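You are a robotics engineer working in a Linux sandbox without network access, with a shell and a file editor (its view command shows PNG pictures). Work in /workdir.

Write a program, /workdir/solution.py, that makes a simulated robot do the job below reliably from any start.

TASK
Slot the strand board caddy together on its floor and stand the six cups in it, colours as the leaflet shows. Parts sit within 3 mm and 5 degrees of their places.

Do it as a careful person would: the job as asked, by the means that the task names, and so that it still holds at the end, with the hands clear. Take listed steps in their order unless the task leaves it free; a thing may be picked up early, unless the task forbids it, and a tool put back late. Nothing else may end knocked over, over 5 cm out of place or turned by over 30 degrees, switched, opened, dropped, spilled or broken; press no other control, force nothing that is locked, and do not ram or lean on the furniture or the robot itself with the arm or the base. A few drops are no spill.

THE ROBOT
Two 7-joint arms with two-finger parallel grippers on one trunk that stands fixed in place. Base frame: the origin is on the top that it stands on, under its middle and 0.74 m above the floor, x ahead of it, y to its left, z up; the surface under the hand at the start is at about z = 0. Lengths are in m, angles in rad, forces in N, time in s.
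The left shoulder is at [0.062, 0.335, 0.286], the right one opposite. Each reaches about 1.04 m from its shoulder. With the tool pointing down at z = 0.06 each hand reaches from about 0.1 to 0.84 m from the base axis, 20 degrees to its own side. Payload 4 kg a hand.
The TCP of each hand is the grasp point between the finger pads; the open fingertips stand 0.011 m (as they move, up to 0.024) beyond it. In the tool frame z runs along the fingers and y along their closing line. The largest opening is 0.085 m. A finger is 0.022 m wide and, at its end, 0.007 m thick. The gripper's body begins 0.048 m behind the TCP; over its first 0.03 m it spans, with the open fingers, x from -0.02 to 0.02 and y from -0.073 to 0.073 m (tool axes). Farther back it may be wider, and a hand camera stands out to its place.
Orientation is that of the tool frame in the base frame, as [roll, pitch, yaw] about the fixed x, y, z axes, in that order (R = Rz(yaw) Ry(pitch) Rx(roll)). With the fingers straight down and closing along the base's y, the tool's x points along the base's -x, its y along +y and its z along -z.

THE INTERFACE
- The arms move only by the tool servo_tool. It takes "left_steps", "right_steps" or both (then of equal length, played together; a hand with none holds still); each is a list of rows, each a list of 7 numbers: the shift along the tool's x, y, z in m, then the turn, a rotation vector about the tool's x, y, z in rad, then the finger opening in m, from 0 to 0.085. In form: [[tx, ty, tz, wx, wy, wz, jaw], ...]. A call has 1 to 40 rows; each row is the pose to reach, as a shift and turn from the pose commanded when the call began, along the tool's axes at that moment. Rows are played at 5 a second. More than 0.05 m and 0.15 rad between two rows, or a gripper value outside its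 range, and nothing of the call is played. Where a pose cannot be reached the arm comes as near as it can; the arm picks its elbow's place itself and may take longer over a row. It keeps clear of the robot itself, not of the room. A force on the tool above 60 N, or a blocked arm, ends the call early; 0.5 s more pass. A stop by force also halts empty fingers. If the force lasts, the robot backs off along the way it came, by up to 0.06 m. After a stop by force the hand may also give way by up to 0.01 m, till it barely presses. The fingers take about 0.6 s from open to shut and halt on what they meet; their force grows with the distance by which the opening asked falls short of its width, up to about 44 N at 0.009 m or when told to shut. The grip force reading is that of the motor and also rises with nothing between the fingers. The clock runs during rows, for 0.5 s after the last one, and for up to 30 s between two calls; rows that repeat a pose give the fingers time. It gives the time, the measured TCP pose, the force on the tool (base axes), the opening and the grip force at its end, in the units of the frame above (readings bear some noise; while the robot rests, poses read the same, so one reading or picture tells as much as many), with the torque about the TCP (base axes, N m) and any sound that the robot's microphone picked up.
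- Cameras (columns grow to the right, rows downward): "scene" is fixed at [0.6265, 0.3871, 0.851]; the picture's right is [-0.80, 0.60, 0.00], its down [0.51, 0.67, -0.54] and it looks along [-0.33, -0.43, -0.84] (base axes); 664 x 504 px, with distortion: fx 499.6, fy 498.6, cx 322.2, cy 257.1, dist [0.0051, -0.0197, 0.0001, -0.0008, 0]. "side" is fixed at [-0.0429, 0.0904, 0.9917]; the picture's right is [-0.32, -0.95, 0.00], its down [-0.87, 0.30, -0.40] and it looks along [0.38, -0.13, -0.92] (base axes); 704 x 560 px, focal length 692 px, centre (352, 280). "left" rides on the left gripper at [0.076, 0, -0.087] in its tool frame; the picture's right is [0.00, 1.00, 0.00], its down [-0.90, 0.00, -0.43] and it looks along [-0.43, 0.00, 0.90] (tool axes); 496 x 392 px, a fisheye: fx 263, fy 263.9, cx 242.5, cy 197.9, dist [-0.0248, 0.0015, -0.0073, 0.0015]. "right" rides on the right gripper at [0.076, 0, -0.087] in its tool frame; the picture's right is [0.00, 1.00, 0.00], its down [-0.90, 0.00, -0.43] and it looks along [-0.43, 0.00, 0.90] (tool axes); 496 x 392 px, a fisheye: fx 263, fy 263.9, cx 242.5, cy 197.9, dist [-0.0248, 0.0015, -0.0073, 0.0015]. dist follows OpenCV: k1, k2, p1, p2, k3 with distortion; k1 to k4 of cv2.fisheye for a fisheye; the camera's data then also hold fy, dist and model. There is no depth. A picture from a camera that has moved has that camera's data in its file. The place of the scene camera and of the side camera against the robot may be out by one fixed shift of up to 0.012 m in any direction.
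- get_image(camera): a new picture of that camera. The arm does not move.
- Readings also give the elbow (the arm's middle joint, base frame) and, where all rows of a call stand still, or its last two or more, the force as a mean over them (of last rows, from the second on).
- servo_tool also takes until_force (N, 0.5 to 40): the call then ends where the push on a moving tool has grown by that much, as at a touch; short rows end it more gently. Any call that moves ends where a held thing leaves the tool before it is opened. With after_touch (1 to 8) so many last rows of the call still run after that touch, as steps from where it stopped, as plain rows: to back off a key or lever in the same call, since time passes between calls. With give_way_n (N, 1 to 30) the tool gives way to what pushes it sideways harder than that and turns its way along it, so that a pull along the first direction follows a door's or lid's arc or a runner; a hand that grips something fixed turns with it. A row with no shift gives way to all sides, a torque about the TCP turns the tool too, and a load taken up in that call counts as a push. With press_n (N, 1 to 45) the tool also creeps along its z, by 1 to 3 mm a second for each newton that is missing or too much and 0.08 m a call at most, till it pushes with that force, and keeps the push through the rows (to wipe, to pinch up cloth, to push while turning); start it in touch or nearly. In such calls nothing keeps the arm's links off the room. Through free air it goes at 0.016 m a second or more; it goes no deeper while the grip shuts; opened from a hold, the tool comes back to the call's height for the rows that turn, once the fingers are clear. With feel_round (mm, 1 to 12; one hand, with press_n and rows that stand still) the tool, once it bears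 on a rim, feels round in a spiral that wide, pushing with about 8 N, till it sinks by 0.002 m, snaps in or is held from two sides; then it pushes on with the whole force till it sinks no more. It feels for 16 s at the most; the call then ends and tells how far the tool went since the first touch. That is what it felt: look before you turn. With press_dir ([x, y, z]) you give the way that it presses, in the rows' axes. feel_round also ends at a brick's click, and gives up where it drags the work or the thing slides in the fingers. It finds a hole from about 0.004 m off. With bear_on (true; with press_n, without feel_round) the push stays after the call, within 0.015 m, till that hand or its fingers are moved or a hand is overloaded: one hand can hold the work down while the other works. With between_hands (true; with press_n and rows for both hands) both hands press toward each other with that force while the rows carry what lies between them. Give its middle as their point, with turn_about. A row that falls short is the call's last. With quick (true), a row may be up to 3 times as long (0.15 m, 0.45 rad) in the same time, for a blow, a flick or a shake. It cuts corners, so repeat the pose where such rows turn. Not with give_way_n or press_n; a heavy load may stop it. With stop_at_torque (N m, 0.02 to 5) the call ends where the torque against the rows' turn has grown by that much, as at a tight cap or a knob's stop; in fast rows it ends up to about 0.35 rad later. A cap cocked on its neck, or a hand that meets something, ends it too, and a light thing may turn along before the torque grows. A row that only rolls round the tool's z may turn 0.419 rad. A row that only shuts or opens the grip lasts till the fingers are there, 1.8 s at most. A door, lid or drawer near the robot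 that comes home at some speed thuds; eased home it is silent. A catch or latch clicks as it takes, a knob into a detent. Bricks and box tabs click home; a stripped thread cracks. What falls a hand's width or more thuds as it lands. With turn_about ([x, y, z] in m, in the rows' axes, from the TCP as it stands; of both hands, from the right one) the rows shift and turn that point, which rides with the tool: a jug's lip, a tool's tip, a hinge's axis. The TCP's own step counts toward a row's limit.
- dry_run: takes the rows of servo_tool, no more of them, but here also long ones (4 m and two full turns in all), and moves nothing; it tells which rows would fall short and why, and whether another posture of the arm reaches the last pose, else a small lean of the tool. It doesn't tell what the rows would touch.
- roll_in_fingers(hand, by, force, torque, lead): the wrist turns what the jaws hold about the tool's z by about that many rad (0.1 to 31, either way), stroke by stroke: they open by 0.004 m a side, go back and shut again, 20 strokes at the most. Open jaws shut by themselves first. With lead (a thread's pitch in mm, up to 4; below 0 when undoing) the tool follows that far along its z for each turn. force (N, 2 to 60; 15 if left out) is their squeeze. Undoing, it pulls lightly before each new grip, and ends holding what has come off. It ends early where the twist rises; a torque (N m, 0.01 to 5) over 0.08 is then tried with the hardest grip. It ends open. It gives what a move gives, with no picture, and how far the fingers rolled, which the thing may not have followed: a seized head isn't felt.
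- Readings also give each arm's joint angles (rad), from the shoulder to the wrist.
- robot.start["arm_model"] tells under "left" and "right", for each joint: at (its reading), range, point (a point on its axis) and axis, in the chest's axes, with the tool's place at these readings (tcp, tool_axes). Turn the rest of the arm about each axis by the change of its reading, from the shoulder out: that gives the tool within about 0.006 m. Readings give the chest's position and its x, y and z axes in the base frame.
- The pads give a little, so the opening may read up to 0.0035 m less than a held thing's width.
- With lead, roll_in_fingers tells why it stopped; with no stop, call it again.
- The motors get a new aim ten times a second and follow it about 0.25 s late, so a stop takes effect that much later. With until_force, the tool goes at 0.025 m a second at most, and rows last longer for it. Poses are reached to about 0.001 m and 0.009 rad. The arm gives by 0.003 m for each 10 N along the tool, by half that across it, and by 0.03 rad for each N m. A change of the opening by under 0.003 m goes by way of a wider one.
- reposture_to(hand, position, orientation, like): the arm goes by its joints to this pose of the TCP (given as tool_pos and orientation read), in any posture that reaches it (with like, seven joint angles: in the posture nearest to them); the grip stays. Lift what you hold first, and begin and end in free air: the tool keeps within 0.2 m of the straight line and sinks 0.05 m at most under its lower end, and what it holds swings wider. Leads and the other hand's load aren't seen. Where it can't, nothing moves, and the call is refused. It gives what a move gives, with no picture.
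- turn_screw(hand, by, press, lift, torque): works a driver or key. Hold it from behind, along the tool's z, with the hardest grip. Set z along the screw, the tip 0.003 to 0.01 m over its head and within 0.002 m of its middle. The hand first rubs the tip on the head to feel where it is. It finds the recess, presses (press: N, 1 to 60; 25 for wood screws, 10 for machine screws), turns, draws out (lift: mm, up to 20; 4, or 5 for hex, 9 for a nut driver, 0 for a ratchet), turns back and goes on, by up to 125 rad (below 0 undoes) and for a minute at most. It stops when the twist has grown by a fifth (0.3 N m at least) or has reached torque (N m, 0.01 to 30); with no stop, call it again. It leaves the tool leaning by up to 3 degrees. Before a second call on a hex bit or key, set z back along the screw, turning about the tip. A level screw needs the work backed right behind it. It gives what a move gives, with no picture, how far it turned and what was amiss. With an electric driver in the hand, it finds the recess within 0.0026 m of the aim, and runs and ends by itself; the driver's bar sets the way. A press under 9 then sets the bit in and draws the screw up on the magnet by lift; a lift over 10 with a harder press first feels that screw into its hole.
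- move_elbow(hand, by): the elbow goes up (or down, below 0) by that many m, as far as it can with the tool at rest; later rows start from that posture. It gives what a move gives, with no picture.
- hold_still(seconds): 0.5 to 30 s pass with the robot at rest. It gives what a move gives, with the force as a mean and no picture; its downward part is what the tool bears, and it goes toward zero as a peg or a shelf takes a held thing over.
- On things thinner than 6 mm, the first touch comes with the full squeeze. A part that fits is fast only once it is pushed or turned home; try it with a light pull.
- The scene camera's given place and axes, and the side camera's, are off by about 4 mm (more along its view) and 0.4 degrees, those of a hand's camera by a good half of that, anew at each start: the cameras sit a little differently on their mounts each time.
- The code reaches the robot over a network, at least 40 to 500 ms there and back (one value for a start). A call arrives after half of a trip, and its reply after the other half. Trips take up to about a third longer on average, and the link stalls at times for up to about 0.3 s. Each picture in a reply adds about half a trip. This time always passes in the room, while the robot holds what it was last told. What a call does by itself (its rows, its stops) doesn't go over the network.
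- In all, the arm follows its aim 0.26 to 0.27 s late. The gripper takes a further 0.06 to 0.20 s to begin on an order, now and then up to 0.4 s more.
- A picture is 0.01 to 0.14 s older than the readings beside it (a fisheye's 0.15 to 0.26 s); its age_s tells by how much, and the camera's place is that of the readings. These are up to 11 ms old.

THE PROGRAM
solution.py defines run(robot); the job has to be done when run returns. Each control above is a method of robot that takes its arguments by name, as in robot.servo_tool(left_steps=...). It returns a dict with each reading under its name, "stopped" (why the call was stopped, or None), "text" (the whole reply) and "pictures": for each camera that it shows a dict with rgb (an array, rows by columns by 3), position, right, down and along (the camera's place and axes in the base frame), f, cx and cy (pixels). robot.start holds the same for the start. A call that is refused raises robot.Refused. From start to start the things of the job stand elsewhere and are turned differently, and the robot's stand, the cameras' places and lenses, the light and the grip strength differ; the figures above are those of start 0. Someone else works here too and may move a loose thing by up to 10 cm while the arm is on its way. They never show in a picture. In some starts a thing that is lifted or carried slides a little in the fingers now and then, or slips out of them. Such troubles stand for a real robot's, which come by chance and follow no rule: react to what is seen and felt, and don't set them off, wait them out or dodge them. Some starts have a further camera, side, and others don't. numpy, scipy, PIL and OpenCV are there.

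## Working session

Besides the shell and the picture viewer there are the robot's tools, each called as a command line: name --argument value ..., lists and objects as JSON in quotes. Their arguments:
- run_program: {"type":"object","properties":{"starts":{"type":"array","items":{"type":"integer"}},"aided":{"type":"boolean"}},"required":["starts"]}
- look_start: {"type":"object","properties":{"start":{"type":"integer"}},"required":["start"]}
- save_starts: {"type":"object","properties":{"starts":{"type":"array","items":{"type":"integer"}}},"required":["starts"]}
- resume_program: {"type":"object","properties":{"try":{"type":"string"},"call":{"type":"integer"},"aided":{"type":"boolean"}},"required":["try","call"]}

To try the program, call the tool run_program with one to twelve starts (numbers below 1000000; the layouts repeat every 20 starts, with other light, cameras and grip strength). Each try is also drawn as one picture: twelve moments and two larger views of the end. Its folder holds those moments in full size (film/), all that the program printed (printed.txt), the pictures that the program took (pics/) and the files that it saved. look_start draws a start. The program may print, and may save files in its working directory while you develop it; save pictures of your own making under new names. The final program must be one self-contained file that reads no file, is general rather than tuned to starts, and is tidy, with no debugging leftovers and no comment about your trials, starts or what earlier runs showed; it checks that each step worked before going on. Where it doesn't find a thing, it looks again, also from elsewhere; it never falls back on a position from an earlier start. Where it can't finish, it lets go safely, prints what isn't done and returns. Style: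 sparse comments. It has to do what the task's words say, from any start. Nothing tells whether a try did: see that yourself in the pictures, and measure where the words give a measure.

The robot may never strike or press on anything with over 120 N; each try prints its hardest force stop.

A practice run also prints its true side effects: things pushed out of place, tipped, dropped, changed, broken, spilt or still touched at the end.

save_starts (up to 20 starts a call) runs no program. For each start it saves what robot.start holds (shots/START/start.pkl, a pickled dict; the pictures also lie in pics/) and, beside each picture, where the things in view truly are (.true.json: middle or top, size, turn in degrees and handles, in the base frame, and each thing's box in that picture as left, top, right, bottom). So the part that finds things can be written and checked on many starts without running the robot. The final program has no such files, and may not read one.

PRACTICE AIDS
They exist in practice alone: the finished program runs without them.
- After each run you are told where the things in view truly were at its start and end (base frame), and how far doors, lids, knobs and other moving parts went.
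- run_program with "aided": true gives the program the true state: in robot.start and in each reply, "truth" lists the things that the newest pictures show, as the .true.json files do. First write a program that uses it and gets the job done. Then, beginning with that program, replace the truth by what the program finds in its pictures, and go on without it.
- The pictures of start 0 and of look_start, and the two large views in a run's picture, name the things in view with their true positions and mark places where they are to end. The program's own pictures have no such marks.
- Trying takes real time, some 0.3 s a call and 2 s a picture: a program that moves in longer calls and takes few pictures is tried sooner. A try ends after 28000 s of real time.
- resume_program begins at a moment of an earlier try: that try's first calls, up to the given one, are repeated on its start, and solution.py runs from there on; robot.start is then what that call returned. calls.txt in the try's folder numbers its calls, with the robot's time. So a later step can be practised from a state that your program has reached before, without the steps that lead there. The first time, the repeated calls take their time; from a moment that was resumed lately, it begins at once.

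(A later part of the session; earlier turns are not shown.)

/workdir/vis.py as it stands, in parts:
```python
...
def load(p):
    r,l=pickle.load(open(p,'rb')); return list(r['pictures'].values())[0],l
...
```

```bash
cd /workdir; mkdir -p src
cat > src/a_geom.py <<'E'
"""Slot the strand board caddy together and stand the six cups in it."""
import itertools

import cv2
import numpy as np
from scipy.spatial import ConvexHull
from scipy.spatial.transform import Rotation

# The kit, in metres.
PITCH, THICK, WALL = 0.063, 0.009, 0.044
FLOOR_TOP, RACK_TOP, RACK_FOOT, RACK_PITCH = 0.012, 0.022, 0.006, 0.036
TAB, CUP_HALF, CUP_TOP = 0.011, 0.026, 0.062
RACK_ORDER = ('side', 'cross', 'cross', 'side', 'cross', 'cross', 'handle')
COLOURS = ('red', 'yellow', 'blue')


class Trouble(Exception):
    """A step did not work out."""


# ---------------------------------------------------------------- frames

def frame(p=(0, 0, 0), turn=(0, 0, 0)):
    T = np.eye(4)
    T[:3, :3] = Rotation.from_rotvec(turn).as_matrix()
    T[:3, 3] = p
    return T


def flat(x, y, yaw, z=0.0):
    return frame((x, y, z), (0, 0, yaw))


def shift(x=0.0, y=0.0, z=0.0):
    return frame((x, y, z))


def inv(T):
    out = np.eye(4)
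    out[:3, :3] = T[:3, :3].T
    out[:3, 3] = -T[:3, :3].T @ T[:3, 3]
    return out


def apply(T, points):
    return np.asarray(points) @ T[:3, :3].T + T[:3, 3]


def twist(T):
    return np.r_[T[:3, 3], Rotation.from_matrix(T[:3, :3]).as_rotvec()]


def apart(A, B):
    d = twist(inv(A) @ B)
    return np.linalg.norm(d[:3]), np.linalg.norm(d[3:])


def heading(T):
    return np.arctan2(T[1, 0], T[0, 0])


def wrap(angle):
    return (angle + np.pi) % (2 * np.pi) - np.pi


def unit(v):
    return v / (np.linalg.norm(v, axis=-1, keepdims=True) + 1e-12)


DOWN = frame(turn=(np.pi, 0, 0))
HALF_TURN = flat(0, 0, np.pi)


def pointing_down(p, yaw, pitch=0.0):
    return flat(p[0], p[1], yaw, p[2]) @ DOWN @ frame(turn=(0, pitch, 0))


# ---------------------------------------------------------------- shapes

def box(x0, x1, y0, y1, z0, z1):
    return np.array(list(itertools.product((x0, x1), (y0, y1), (z0, z1))), float)


def prism(outline, half):
    return np.array([(x, y, z) for x, z in outline for y in (-half, half)], float)


def half_spaces(solids):
    out = []
    for corners in solids:
        planes = np.unique(ConvexHull(corners).equations.round(7), axis=0)
        out.append(planes[np.arange(8) % len(planes)])
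    return np.array(out)


def rim_points(solids, step):
    """Points along the edges of convex solids, and across their faces."""
    out = []
    for corners in solids:
        hull = ConvexHull(corners)
        pairs = {tuple(sorted(p)) for s in hull.simplices for p in itertools.combinations(s, 2)}
        for i, j in pairs:
            n = int(np.linalg.norm(corners[i] - corners[j]) / step) + 2
            out.append(np.linspace(corners[i], corners[j], n))
    points = np.vstack(out)
    return points[np.unique((points / (0.5 * step)).round(), axis=0, return_index=True)[1]]


def rounded(corners):
    """Outline through (x, z, radius) corners."""
    out = []
    for i, (x, z, r) in enumerate(corners):
        c = np.array([x, z])
        a = c + r * unit(np.array(corners[i - 1][:2]) - c)
        b = c + r * unit(np.array(corners[(i + 1) % len(corners)][:2]) - c)
        out += [(1 - t) ** 2 * a + 2 * t * (1 - t) * c + t * t * b for t in (0, .33, .67, 1)] if r else [c]
    return np.array(out)


def mirrored(half):
    return half + [(-x, z, r) for x, z, r in half[::-1]]


def ring_edges(lower, upper, hole=False):
    """Edges (start, end, normal, normal) of the solid between two like outlines."""
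    axis = unit(np.mean(upper - lower, axis=0))
    step = np.roll(lower, -1, axis=0) - lower
    turn = np.sign(np.cross(lower, step).sum(axis=0) @ axis) * (-1 if hole else 1)
    sides = turn * unit(np.cross(step, upper - lower))
    edges = []
    for i in range(len(lower)):
        j = (i + 1) % len(lower)
        if np.linalg.norm(step[i]) > 0.004:
            edges += [(lower[i], lower[j], -axis, sides[i]), (upper[i], upper[j], axis, sides[i])]
        if turn * np.cross(step[i - 1], step[i]) @ axis > 0:
            edges.append((lower[i], upper[i], sides[i - 1], sides[i]))
    return edges


def level_ring(outline, z0, z1, hole=False, taper=1.0):
    return ring_edges(np.array([(x * taper, y * taper, z0) for x, y in outline]),
                      np.array([(x, y, z1) for x, y in outline]), hole)


def rectangle(x, y, hx, hy, r=0.0):
    return rounded([(x - hx, y - hy, r), (x + hx, y - hy, r), (x + hx, y + hy, r), (x - hx, y + hy, r)])


class Shape:
    def __init__(self, solids, edges=(), step=0.003):
        self.corners = np.vstack(solids)
        self.planes = half_spaces(solids)
        self.skin = rim_points(solids, 0.008) if edges else None
        samples = []
        for a, b, n1, n2 in edges:
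            length = np.linalg.norm(b - a)
            spare = min(0.0015, 0.2 * length) / length
            for t in np.linspace(spare, 1 - spare, max(4, int(length / step))):
                samples.append((a + t * (b - a), unit(b - a), n1, n2))
        self.samples = np.array(samples)


def board_shape(half_outline, blocks, extra=(), hole=None):
    h = THICK / 2
    edges = []
    for outline, inner in ((rounded(mirrored(half_outline)), False), (hole, True)):
        if outline is not None:
            faces = prism(outline, h)
            edges += ring_edges(faces[0::2], faces[1::2], inner)
    solids = [box(s * a, s * b, -h, h, z0, z1) for a, b, z0, z1 in blocks for s in ((1,) if a == -b else (1, -1))]
    return Shape(solids + [prism(e, h) for e in extra], edges)


def notch(x, mouth, foot, way):
    return [(x - way * 0.005, mouth, 0.0025), (x - way * 0.005, foot, 0),
            (x + way * 0.005, foot, 0), (x + way * 0.005, mouth, 0.0025)]


def kit_shapes():
    mid = WALL / 2
    near, far = PITCH / 2, 1.5 * PITCH
    teeth = [(-0.0265, 0.0265), (0.0365, 0.0895), (0.0995, 0.113)]
    side = board_shape(
        [(0.048, 0, 0), (0.048, -TAB, 0.002), (0.078, -TAB, 0.002), (0.078, 0, 0), (0.113, 0, 0), (0.113, WALL, 0.005)]
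        + notch(far, WALL, mid, -1) + notch(near, WALL, mid, -1),
        [(-0.113, 0.113, 0, mid), (0.048, 0.078, -TAB, 0)] + [(a, b, mid, WALL) for a, b in teeth])
    cross = board_shape(
        notch(PITCH, 0, mid, 1) + [(0.0815, 0, 0), (0.0815, WALL, 0.005), (0.005, WALL, 0.0025), (0.005, mid, 0)],
        [(0.005, 0.0815, mid, WALL), (-0.058, 0.058, 0, mid), (0.068, 0.0815, 0, mid)])
    handle = board_shape(
        notch(near, 0, mid, 1) + notch(far, 0, mid, 1)
        + [(0.113, 0, 0), (0.113, WALL, 0.005), (0.0875, WALL, 0.005), (0.057, 0.12, 0.009)],
        [(-0.113, 0.113, mid, WALL)] + [(a, b, 0, mid) for a, b in teeth],
        [[(-0.0875, WALL), (0.0875, WALL), (0.057, 0.12), (-0.057, 0.12)]], rectangle(0, 0.087, 0.041, 0.013, 0.01))
    edges = level_ring(rectangle(0, 0, 0.117, 0.085), -FLOOR_TOP, 0)
    for x, y in itertools.product((-PITCH, PITCH), repeat=2):
        edges += [e for e in level_ring(rectangle(x, y, 0.0153, 0.0047), -FLOOR_TOP, 0, True) if e[2][2] > 0.9]
    floor = Shape([box(-0.117, 0.117, -0.085, 0.085, -FLOOR_TOP, 0)], edges)
    rack = Shape([box(-0.122, 0.122, -0.126, 0.126, 0, RACK_TOP)], level_ring(rectangle(0, 0, 0.122, 0.126), 0, RACK_TOP))
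    h = CUP_HALF
    cup = Shape([box(-h, h, -h, h, 0, CUP_TOP)], level_ring(rectangle(0, 0, h, h, 0.005), 0, CUP_TOP, taper=0.94), 0.002)
    leaflet = Shape([np.array([(x, y, z) for x in (-0.21, 0.21) for y, z in ((0, 0), (0.193, 0.265), (0.193, 0))])])
    return dict(side=side, cross=cross, handle=handle, floor=floor, rack=rack, cup=cup, leaflet=leaflet)


SHAPES = kit_shapes()


class Body:
    """A thing of the kit. With a parent, its pose is given in the parent's frame."""

    def __init__(self, kind, pose, parent=None, colour='wood'):
        self.kind, self.shape, self.colour = kind, SHAPES[kind], colour
        self.local, self.parent = pose, parent

    @property
    def pose(self):
        return self.local if self.parent is None else self.parent.pose @ self.local

    def put(self, pose, parent=None):
        self.parent = parent
        self.local = pose if parent is None else inv(parent.pose) @ pose

    def __str__(self):
        return f'{self.colour} cup' if self.kind == 'cup' else self.kind + ' board' * (self.kind in RACK_ORDER)


def placed_planes(planes, T):
    normals = planes[..., :3] @ T[:3, :3].T
    return np.concatenate([normals, (planes[..., 3] - normals @ T[:3, 3])[..., None]], axis=-1)


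def rack_slot(index, kind):
    return shift(0, (index - 3) * RACK_PITCH, RACK_FOOT + TAB * (kind == 'side'))


# ---------------------------------------------------------------- gripper

CAMERA_AT = np.array([0.076, 0, -0.087])
CAMERA_LEAN = 0.445


def tip_reach(jaw):
    return np.interp(jaw, (0, 0.02, 0.054, 0.085), (0.0245, 0.024, 0.0195, 0.011))


def gripper_solids(jaw):
    h, tip = jaw / 2, tip_reach(jaw)
    wide, rear = np.interp(jaw, (0, 0.02, 0.054, 0.085), (0.063, 0.065, 0.067, 0.066)), -0.066 - 0.2 * jaw
    solids = [box(-0.02, 0.02, -0.042, 0.042, -0.097, -0.048), box(-0.038, 0.038, -0.038, 0.038, -0.145, -0.097),
              box(-0.058, -0.03, -0.024, 0.024, -0.118, -0.077), box(0.038, 0.094, -0.016, 0.016, -0.115, -0.073),
              box(0.03, 0.092, -0.046, 0.046, -0.168, -0.138)]
    for s in (-1, 1):
        knuckle = [(h + 0.002, tip - 0.037), (h + 0.015, tip - 0.037), (h + 0.03, tip - 0.045),
                   (wide, rear), (0.04, -0.09), (0.012, -0.06)]
        solids += [box(-0.011, 0.011, s * h, s * (h + 0.007), tip - 0.038, tip),
                   box(-0.011, 0.011, s * (h + 0.007), s * (h + 0.0135), tip - 0.038, tip - 0.007),
                   np.array([(x, s * y, z) for y, z in knuckle for x in (-0.0195, 0.0195)])]
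    return solids


_GRIPPERS = {}


def gripper(jaw):
    """Half spaces and skin points of the gripper in the tool frame."""
    key = round(jaw / 0.002)
    if key not in _GRIPPERS:
        solids = gripper_solids(key * 0.002)
        _GRIPPERS[key] = half_spaces(solids), np.vstack([rim_points(solids[:5], 0.014), rim_points(solids[5:], 0.008)])
    return _GRIPPERS[key]
E
cat > src/b_vision.py <<'E'


# ---------------------------------------------------------------- pictures

PLANAR = np.array([0.03, 0.03, 0, 0, 0, 0.3])
FIXED = np.zeros(6)
MOUNT_PLAY = np.array([0.003, 0.003, 0.003, 0.005, 0.005, 0.005])
CONTRAST = {'lit': (1, 0, 0), 'wood': (2.2, -1.7, -0.5), 'red': (1, -1, 0),
            'yellow': (0.6, 0.4, -1.1), 'blue': (-1, -0.3, 1.2)}


class Mount:
    """How a camera really sits against its given place."""

    def __init__(self):
        self.local = np.eye(4)
        self.fitted = False


class View:
    def __init__(self, picture, mount, hand=None, jaw=0.085):
        self.data, self.mount, self.hand, self.jaw = picture, mount, hand, jaw
        self.rgb = np.ascontiguousarray(picture['rgb'][..., :3]).astype(np.float32)
        axes = np.array([picture[k] for k in ('right', 'down', 'along')], float).T
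        self.given = frame(picture['position'], Rotation.from_matrix(axes).as_rotvec())
        self.focal = np.array([picture['f'], picture.get('fy', picture['f'])], float)
        self.centre = np.array([picture['cx'], picture['cy']], float)
        self.dist = np.r_[picture.get('dist', []), np.zeros(5)]
        self.fisheye = picture.get('model') == 'fisheye'
        self.size = np.array(self.rgb.shape[1::-1])
        self._classes = None

    @property
    def pose(self):
        return self.given @ self.mount.local

    def lens(self, p):
        x, y, z, k = p[..., 0], p[..., 1], p[..., 2], self.dist
        if self.fisheye:
            r = np.hypot(x, y) + 1e-12
            t = np.minimum(np.arctan2(r, z), 1.45)
            s = t * t
            gain = t * (1 + s * (k[0] + s * (k[1] + s * (k[2] + s * k[3])))) / r
            u, v = x * gain, y * gain
        else:
            u, v = x / np.maximum(z, 1e-3), y / np.maximum(z, 1e-3)
            s = np.minimum(u * u + v * v, 1.0)
            gain = 1 + s * (k[0] + s * (k[1] + s * k[4]))
            u, v = (u * gain + 2 * k[2] * u * v + k[3] * (s + 2 * u * u),
                    v * gain + 2 * k[3] * u * v + k[2] * (s + 2 * v * v))
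        return np.stack([u, v], axis=-1) * self.focal + self.centre

    def project(self, points):
        return self.lens(apply(inv(self.pose), points))

    def on_plane(self, pixel, z):
        goal = (np.asarray(pixel, float) - self.centre) / self.focal
        ray = np.r_[goal, 1.0]
        for _ in range(30):
            ray[:2] += goal - (self.lens(ray) - self.centre) / self.focal
        T = self.pose
        ray = T[:3, :3] @ ray
        return T[:3, 3] + ray * (z - T[2, 3]) / min(ray[2], -0.05)

    def inside(self, uv, margin=3):
        ok = np.all((uv > margin) & (uv < self.size - 1 - margin), axis=-1)
        return ok & (np.linalg.norm(uv - self.centre, axis=-1) < 1.0 * self.focal[0] - margin) if self.fisheye else ok

    def sample(self, image, uv):
        grid = np.clip(uv.reshape(len(uv), -1, 2), -9, 9999).astype(np.float32)
        out = cv2.remap(image, grid[..., 0], grid[..., 1], cv2.INTER_LINEAR)
        return out.reshape(uv.shape[:-1] + image.shape[2:])

    def own_hand(self):
        if self.hand is None:
            return np.zeros((0, 8, 4))
        planes = np.delete(gripper(self.jaw)[0], 3, axis=0)
        return placed_planes(planes - [0, 0, 0, 0.0015], self.hand)


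def first_hits(eye, points, planes):
    """For rays from the eye (0) through the points (1): where each first meets a solid, which, and on what face."""
    if not len(planes):
        return np.full(len(points), np.inf), np.zeros(len(points), int), np.zeros((len(points), 3))
    rate = ((points - eye) @ planes[..., :3].reshape(-1, 3).T).reshape(len(points), -1, 8)
    rate[np.abs(rate) < 1e-12] = 1e-12
    t = -(planes[..., :3] @ eye + planes[..., 3]) / rate
    entries = np.where(rate < 0, t, -np.inf)
    enter, leave = entries.max(axis=2), np.where(rate > 0, t, np.inf).min(axis=2)
    enter = np.where((enter < leave) & (enter > 0), enter, np.inf)
    which, rows = enter.argmin(axis=1), np.arange(len(points))
    return enter[rows, which], which, planes[which, entries[rows, which].argmax(axis=1), :3]


def visible_edges(view, body, scene):
    """Edge samples of a body that the view should show: place, tangent, outward way, and which contrast."""
    T, eye = body.pose, view.pose[:3, 3]
    local = body.shape.samples
    point = apply(T, local[:, 0])
    n1, n2 = local[:, 2] @ T[:3, :3].T, local[:, 3] @ T[:3, :3].T
    sight = unit(eye - point)
    f1, f2 = (n1 * sight).sum(axis=1), (n2 * sight).sum(axis=1)
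    crease = (f1 > 0) & (f2 > 0)
    first = np.where(crease, n1[:, 2] > n2[:, 2], f1 > 0)[:, None]
    seen, other = np.where(first, n1, n2), np.where(first, n2, n1)
    lit = (seen[:, 2] > 0.8) & (body.colour == 'wood')
    keep = np.where(crease, lit & (other[:, 2] < 0.5), (f1 > 0) | (f2 > 0)) & view.inside(view.project(point), 5)
    local, point, seen, other, lit, crease, sight = (a[keep] for a in (local, point, seen, other, lit, crease, sight))
    tangent = local[:, 1] @ T[:3, :3].T
    out = unit(np.cross(tangent, sight))
    along_face = other - seen * (other * seen).sum(axis=1, keepdims=True)
    out *= np.where((out * along_face).sum(axis=1) > 0, 1, -1)[:, None]
    bodies = [body] + [b for b in scene if b is not body]
    planes = np.concatenate([placed_planes(b.shape.planes, b.pose) for b in bodies] + [view.own_hand()])
    colour = np.concatenate([[b.colour] * len(b.shape.planes) for b in bodies] + [['hand'] * len(view.own_hand())])
    span = np.linalg.norm(eye - point, axis=1)
    pixel = (span / view.focal[0])[:, None]
    front = 1 - 0.005 / span
    keep = first_hits(eye, point + 0.1 * pixel * out, planes)[0] > front
    t, which, face = first_hits(eye, point + np.maximum(2.5 * pixel, 0.0012) * out, planes)
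    alike = np.isfinite(t) & (colour[which] == body.colour)
    keep &= ((t > front) | (crease & alike)) & (~alike | (lit & (face[:, 2] < 0.5)))
    if body.colour == 'wood':
        keep &= ~(np.isfinite(t) & np.isin(colour[which], ('red', 'yellow', 'paper')))
    weights = np.where(lit[:, None], CONTRAST['lit'], CONTRAST[body.colour])
    return local[keep, 0], tangent[keep], out[keep], weights[keep]


def measure_edges(view, body, scene, reach):
    """Look across each expected edge for the real one, up to reach metres away."""
    local, tangent, out, weights = visible_edges(view, body, scene)
    if not len(local):
        return None
    point = apply(body.pose, local)
    uv = view.project(point)
    along = unit(view.project(point + 1e-4 * tangent) - uv)
    across = along[:, ::-1] * [1, -1]
    outward = ((view.project(point + 1e-4 * out) - uv) * across).sum(axis=1) / 1e-4
    across *= np.sign(outward)[:, None]
    span = np.clip(np.abs(outward) * reach, 2.0, 30.0)
    steps = np.arange(-int(span.max()) - 2, int(span.max()) + 2.1, 0.5)
    line = uv[:, None] + steps[:, None] * across[:, None]
    profile = sum(view.sample(view.rgb, line + k * along[:, None]) for k in (-1, 0, 1)) / 3
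    profile = np.einsum('nsc,nc->ns', profile, weights)
    drop = (profile[:, :-4] + profile[:, 1:-3] - profile[:, 3:-1] - profile[:, 4:]) / 2
    steps = steps[2:-2]
    drop *= view.inside(line[:, 2:-2])
    peak = (drop[:, 1:-1] >= drop[:, :-2]) & (drop[:, 1:-1] > drop[:, 2:])
    ratio = np.abs(steps[1:-1]) / span[:, None]
    score = np.where(peak & (ratio <= 1), drop[:, 1:-1] * (1 - 0.5 * ratio ** 2), 0)
    rows, best = np.arange(len(uv)), score.argmax(axis=1) + 1
    a, b, c = drop[rows, best - 1], drop[rows, best], drop[rows, best + 1]
    offset = steps[best] + 0.25 * np.clip((a - c) / np.minimum(a - 2 * b + c, -1e-6), -1, 1)
    weight = np.clip((score.max(axis=1) - 5) / 25, 0, 1)
    return local, uv + offset[:, None] * across, across, weight, span


def lineage(body):
    return [] if body is None else [body] + lineage(getattr(body, 'parent', None))


class Fit:
    """Moves things and camera mounts (free: thing -> play per axis) till their edges lie on those in the views."""

    def __init__(self, views, bodies, scene, free, reaches=(0.006, 0.003, 0.0012, 0.0008)):
        self.free = {thing: np.asarray(play, float) for thing, play in free.items()}
        self.origin = {thing: thing.local for thing in free}
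        self.spread = {thing: play.copy() for thing, play in self.free.items()}
        self.found = []
        for reach in reaches:
            found = [(v, b, measure_edges(v, b, scene, reach)) for v in views for b in bodies]
            self.found = [f for f in found if f[2] is not None]
            for softness in (0.6, 0.35, 0.2, 0.2):
                self.step(softness)

    def residual(self, view, body, edges):
        local, target, across = edges[:3]
        p = apply(inv(view.pose) @ body.pose, local)
        return p, ((view.lens(p) - target) * across).sum(axis=1)

    def step(self, softness):
        things = list(self.free)
        play = np.concatenate([self.free[t] for t in things] + [[0.5]])
        moved = np.concatenate([twist(inv(self.origin[t]) @ t.local) for t in things] + [[0]])
        use = play > 0
        stiff = 1 / np.where(use, play, 1) ** 2
        H, g = np.diag(stiff), stiff * moved
        for view, body, edges in self.found:
            p, r = self.residual(view, body, edges)
            uv = view.lens(p)
            slope = np.stack([((view.lens(p + 1e-5 * e) - uv) * edges[2]).sum(axis=1) / 1e-5 for e in np.eye(3)], axis=1)
            J = np.zeros((len(r), len(play)))
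            J[:, -1] = 1
            for i, thing in enumerate(things):
                if thing is view.mount:
                    J[:, 6 * i:6 * i + 6] = -np.c_[slope, np.cross(p, slope)]
                elif thing in lineage(body):
                    back = inv(thing.pose) @ view.pose
                    way = slope @ back[:3, :3].T
                    J[:, 6 * i:6 * i + 6] = np.c_[way, np.cross(apply(back, p), way)]
            w = edges[3] / (1 + (r / np.maximum(softness * edges[4], 0.5)) ** 2) ** 2 / 0.7 ** 2
            H += (J.T * w) @ J
            g += (J.T * w) @ r
        cover = np.linalg.inv(H[np.ix_(use, use)])
        change, spread = np.zeros(len(play)), np.zeros(len(play))
        change[use], spread[use] = -cover @ g[use], np.sqrt(np.diag(cover))
        for i, thing in enumerate(things):
            thing.local = thing.local @ frame(change[6 * i:6 * i + 3], change[6 * i + 3:6 * i + 6])
            self.spread[thing] = spread[6 * i:6 * i + 6]

    def agreement(self, body=None, view=None):
        """Share of the expected edge samples that lie on an edge in the picture, and how many do."""
        hits = [(np.abs(self.residual(v, b, e)[1]) < 1.0) & (e[3] > 0.15) for v, b, e in self.found
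                if body in (None, b) and view in (None, v)]
        hits = np.concatenate(hits) if hits else np.zeros(1, bool)
        return hits.mean(), int(hits.sum())

    def undo(self):
        for thing, local in self.origin.items():
            thing.local = local
E
cat > dv.py <<'E'
# dev helpers: load the sources and draw fits
import glob, pickle, json, time, sys
exec(''.join(open(f).read() for f in sorted(glob.glob('/workdir/src/*.py'))))
np.set_printoptions(suppress=True, linewidth=200)
def save(p,im): cv2.imwrite(p,np.ascontiguousarray(np.clip(im,0,255).astype(np.uint8)[...,::-1]))
def old_view(path,hand,mount):
    r,l=pickle.load(open(path,'rb')); T=frame(l[hand+'_tool_pos'],Rotation.from_euler('xyz',l[hand+'_orientation']).as_rotvec())
    return View(r['pictures'][hand],mount,T,l[hand+'_opening']),l
def draw(view,fit=None,scale=2,bodies=(),crop=None):
    im=cv2.resize(view.rgb,None,fx=scale,fy=scale,interpolation=cv2.INTER_CUBIC).clip(0,255).astype(np.uint8)
    def dot(p,c): cv2.circle(im,tuple(np.int32(((p+0.5)*scale-0.5)*16).tolist()),16,c,-1,cv2.LINE_AA,4)
    for v,b,e in (fit.found if fit else []):
        if v is not view: continue
        p,r=fit.residual(v,b,e)
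        for q,rr,w in zip(v.lens(p),r,e[3]): dot(q,(0,255,0) if abs(rr)<1 and w>0.15 else (255,0,255))
    for b in bodies:
        for q in view.project(apply(b.pose,b.shape.samples[:,0])): dot(np.clip(q,-50,2000),(255,0,0))
    return im if crop is None else im[int(crop[1]*scale):int(crop[3]*scale),int(crop[0]*scale):int(crop[2]*scale)]
def sheet(p,ims,cols=2):
    h=max(i.shape[0] for i in ims); w=max(i.shape[1] for i in ims)
    ims=[np.pad(i,((0,h-i.shape[0]),(0,w-i.shape[1]),(0,0))) for i in ims]
    while len(ims)%cols: ims.append(np.zeros_like(ims[0]))
    save(p,np.vstack([np.hstack(ims[i:i+cols]) for i in range(0,len(ims),cols)]))
def mm(T): t=twist(T); return np.round(np.r_[t[:3]*1000,t[3:]*1000],1)
E
cat > t6.py <<'E'
from dv import *
m=Mount(); vs=[old_view(f'runs/005_start15/floor{i}.pkl','right',m)[0] for i in range(3)]
fl=Body('floor',flat(0.354,-0.094,np.radians(-91),0.012))
t=time.time(); f=Fit(vs,[fl],[fl],{fl:PLANAR,m:MOUNT_PLAY}); print(time.time()-t)
print(mm(fl.pose),mm(m.local),f.agreement(),f.spread[m]*1000, [np.std(f.residual(*x)[1][np.abs(f.residual(*x)[1])<1]).round(2) for x in f.found])
ims=[draw(vs[1],f,1.6)]
cup=Body('cup',flat(0.353,-0.267,np.radians(104)),colour='yellow')
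v=old_view('runs/005_start15/cup0.pkl','right',m)[0]
f=Fit([v],[cup],[cup,fl],{cup:PLANAR}); print(mm(cup.pose),f.agreement()); ims.append(draw(v,f,4,crop=(140,110,338,266)))
m=Mount(); rack=Body('rack',flat(0.378,0.122,np.radians(-82)),colour='rack'); bs=[Body(k,rack_slot(i,k),rack) for i,k in enumerate(RACK_ORDER)]
vs=[old_view(f'runs/004_start7/{n}.pkl','left',m)[0] for n in ('side_above','side_near','side_shut')]
t=time.time(); f=Fit(vs,bs,bs+[rack],{rack:PLANAR,m:MOUNT_PLAY}); print(time.time()-t)
print(mm(rack.pose),mm(m.local),[f.agreement(b) for b in bs])
ims+=[draw(vs[1],f,1.6),draw(vs[2],f,1.6)]
sheet('v/a.png',ims)
E
python3 t6.py
```

```text
0.1007692813873291
[  356.3   -93.1    12.     -0.     -0.  -1595.1] [ -0.2  -0.   -0.8 -12.2   7.5   3.1] (np.float64(0.9596491228070175), 547) [2.98323478 2.67860358 1.32067285 1.0099958  1.19911311 2.28850439] [np.float64(0.22), np.float64(0.41), np.float64(0.22)]
[ 355.1 -266.     0.     0.     0.  1813. ] (np.float64(0.9692307692307692), 63)
0.7850844860076904
[  379.1   115.5     0.      0.      0.  -1426. ] [ 2.6  6.   7.  -1.6 -0.9  1.8] [(np.float64(0.8394160583941606), 345), (np.float64(0.8517241379310345), 247), (np.float64(0.9197080291970803), 252), (np.float64(0.9014084507042254), 384), (np.float64(0.9532710280373832), 306), (np.float64(0.9465408805031447), 301), (np.float64(0.8776978417266187), 244)]
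```

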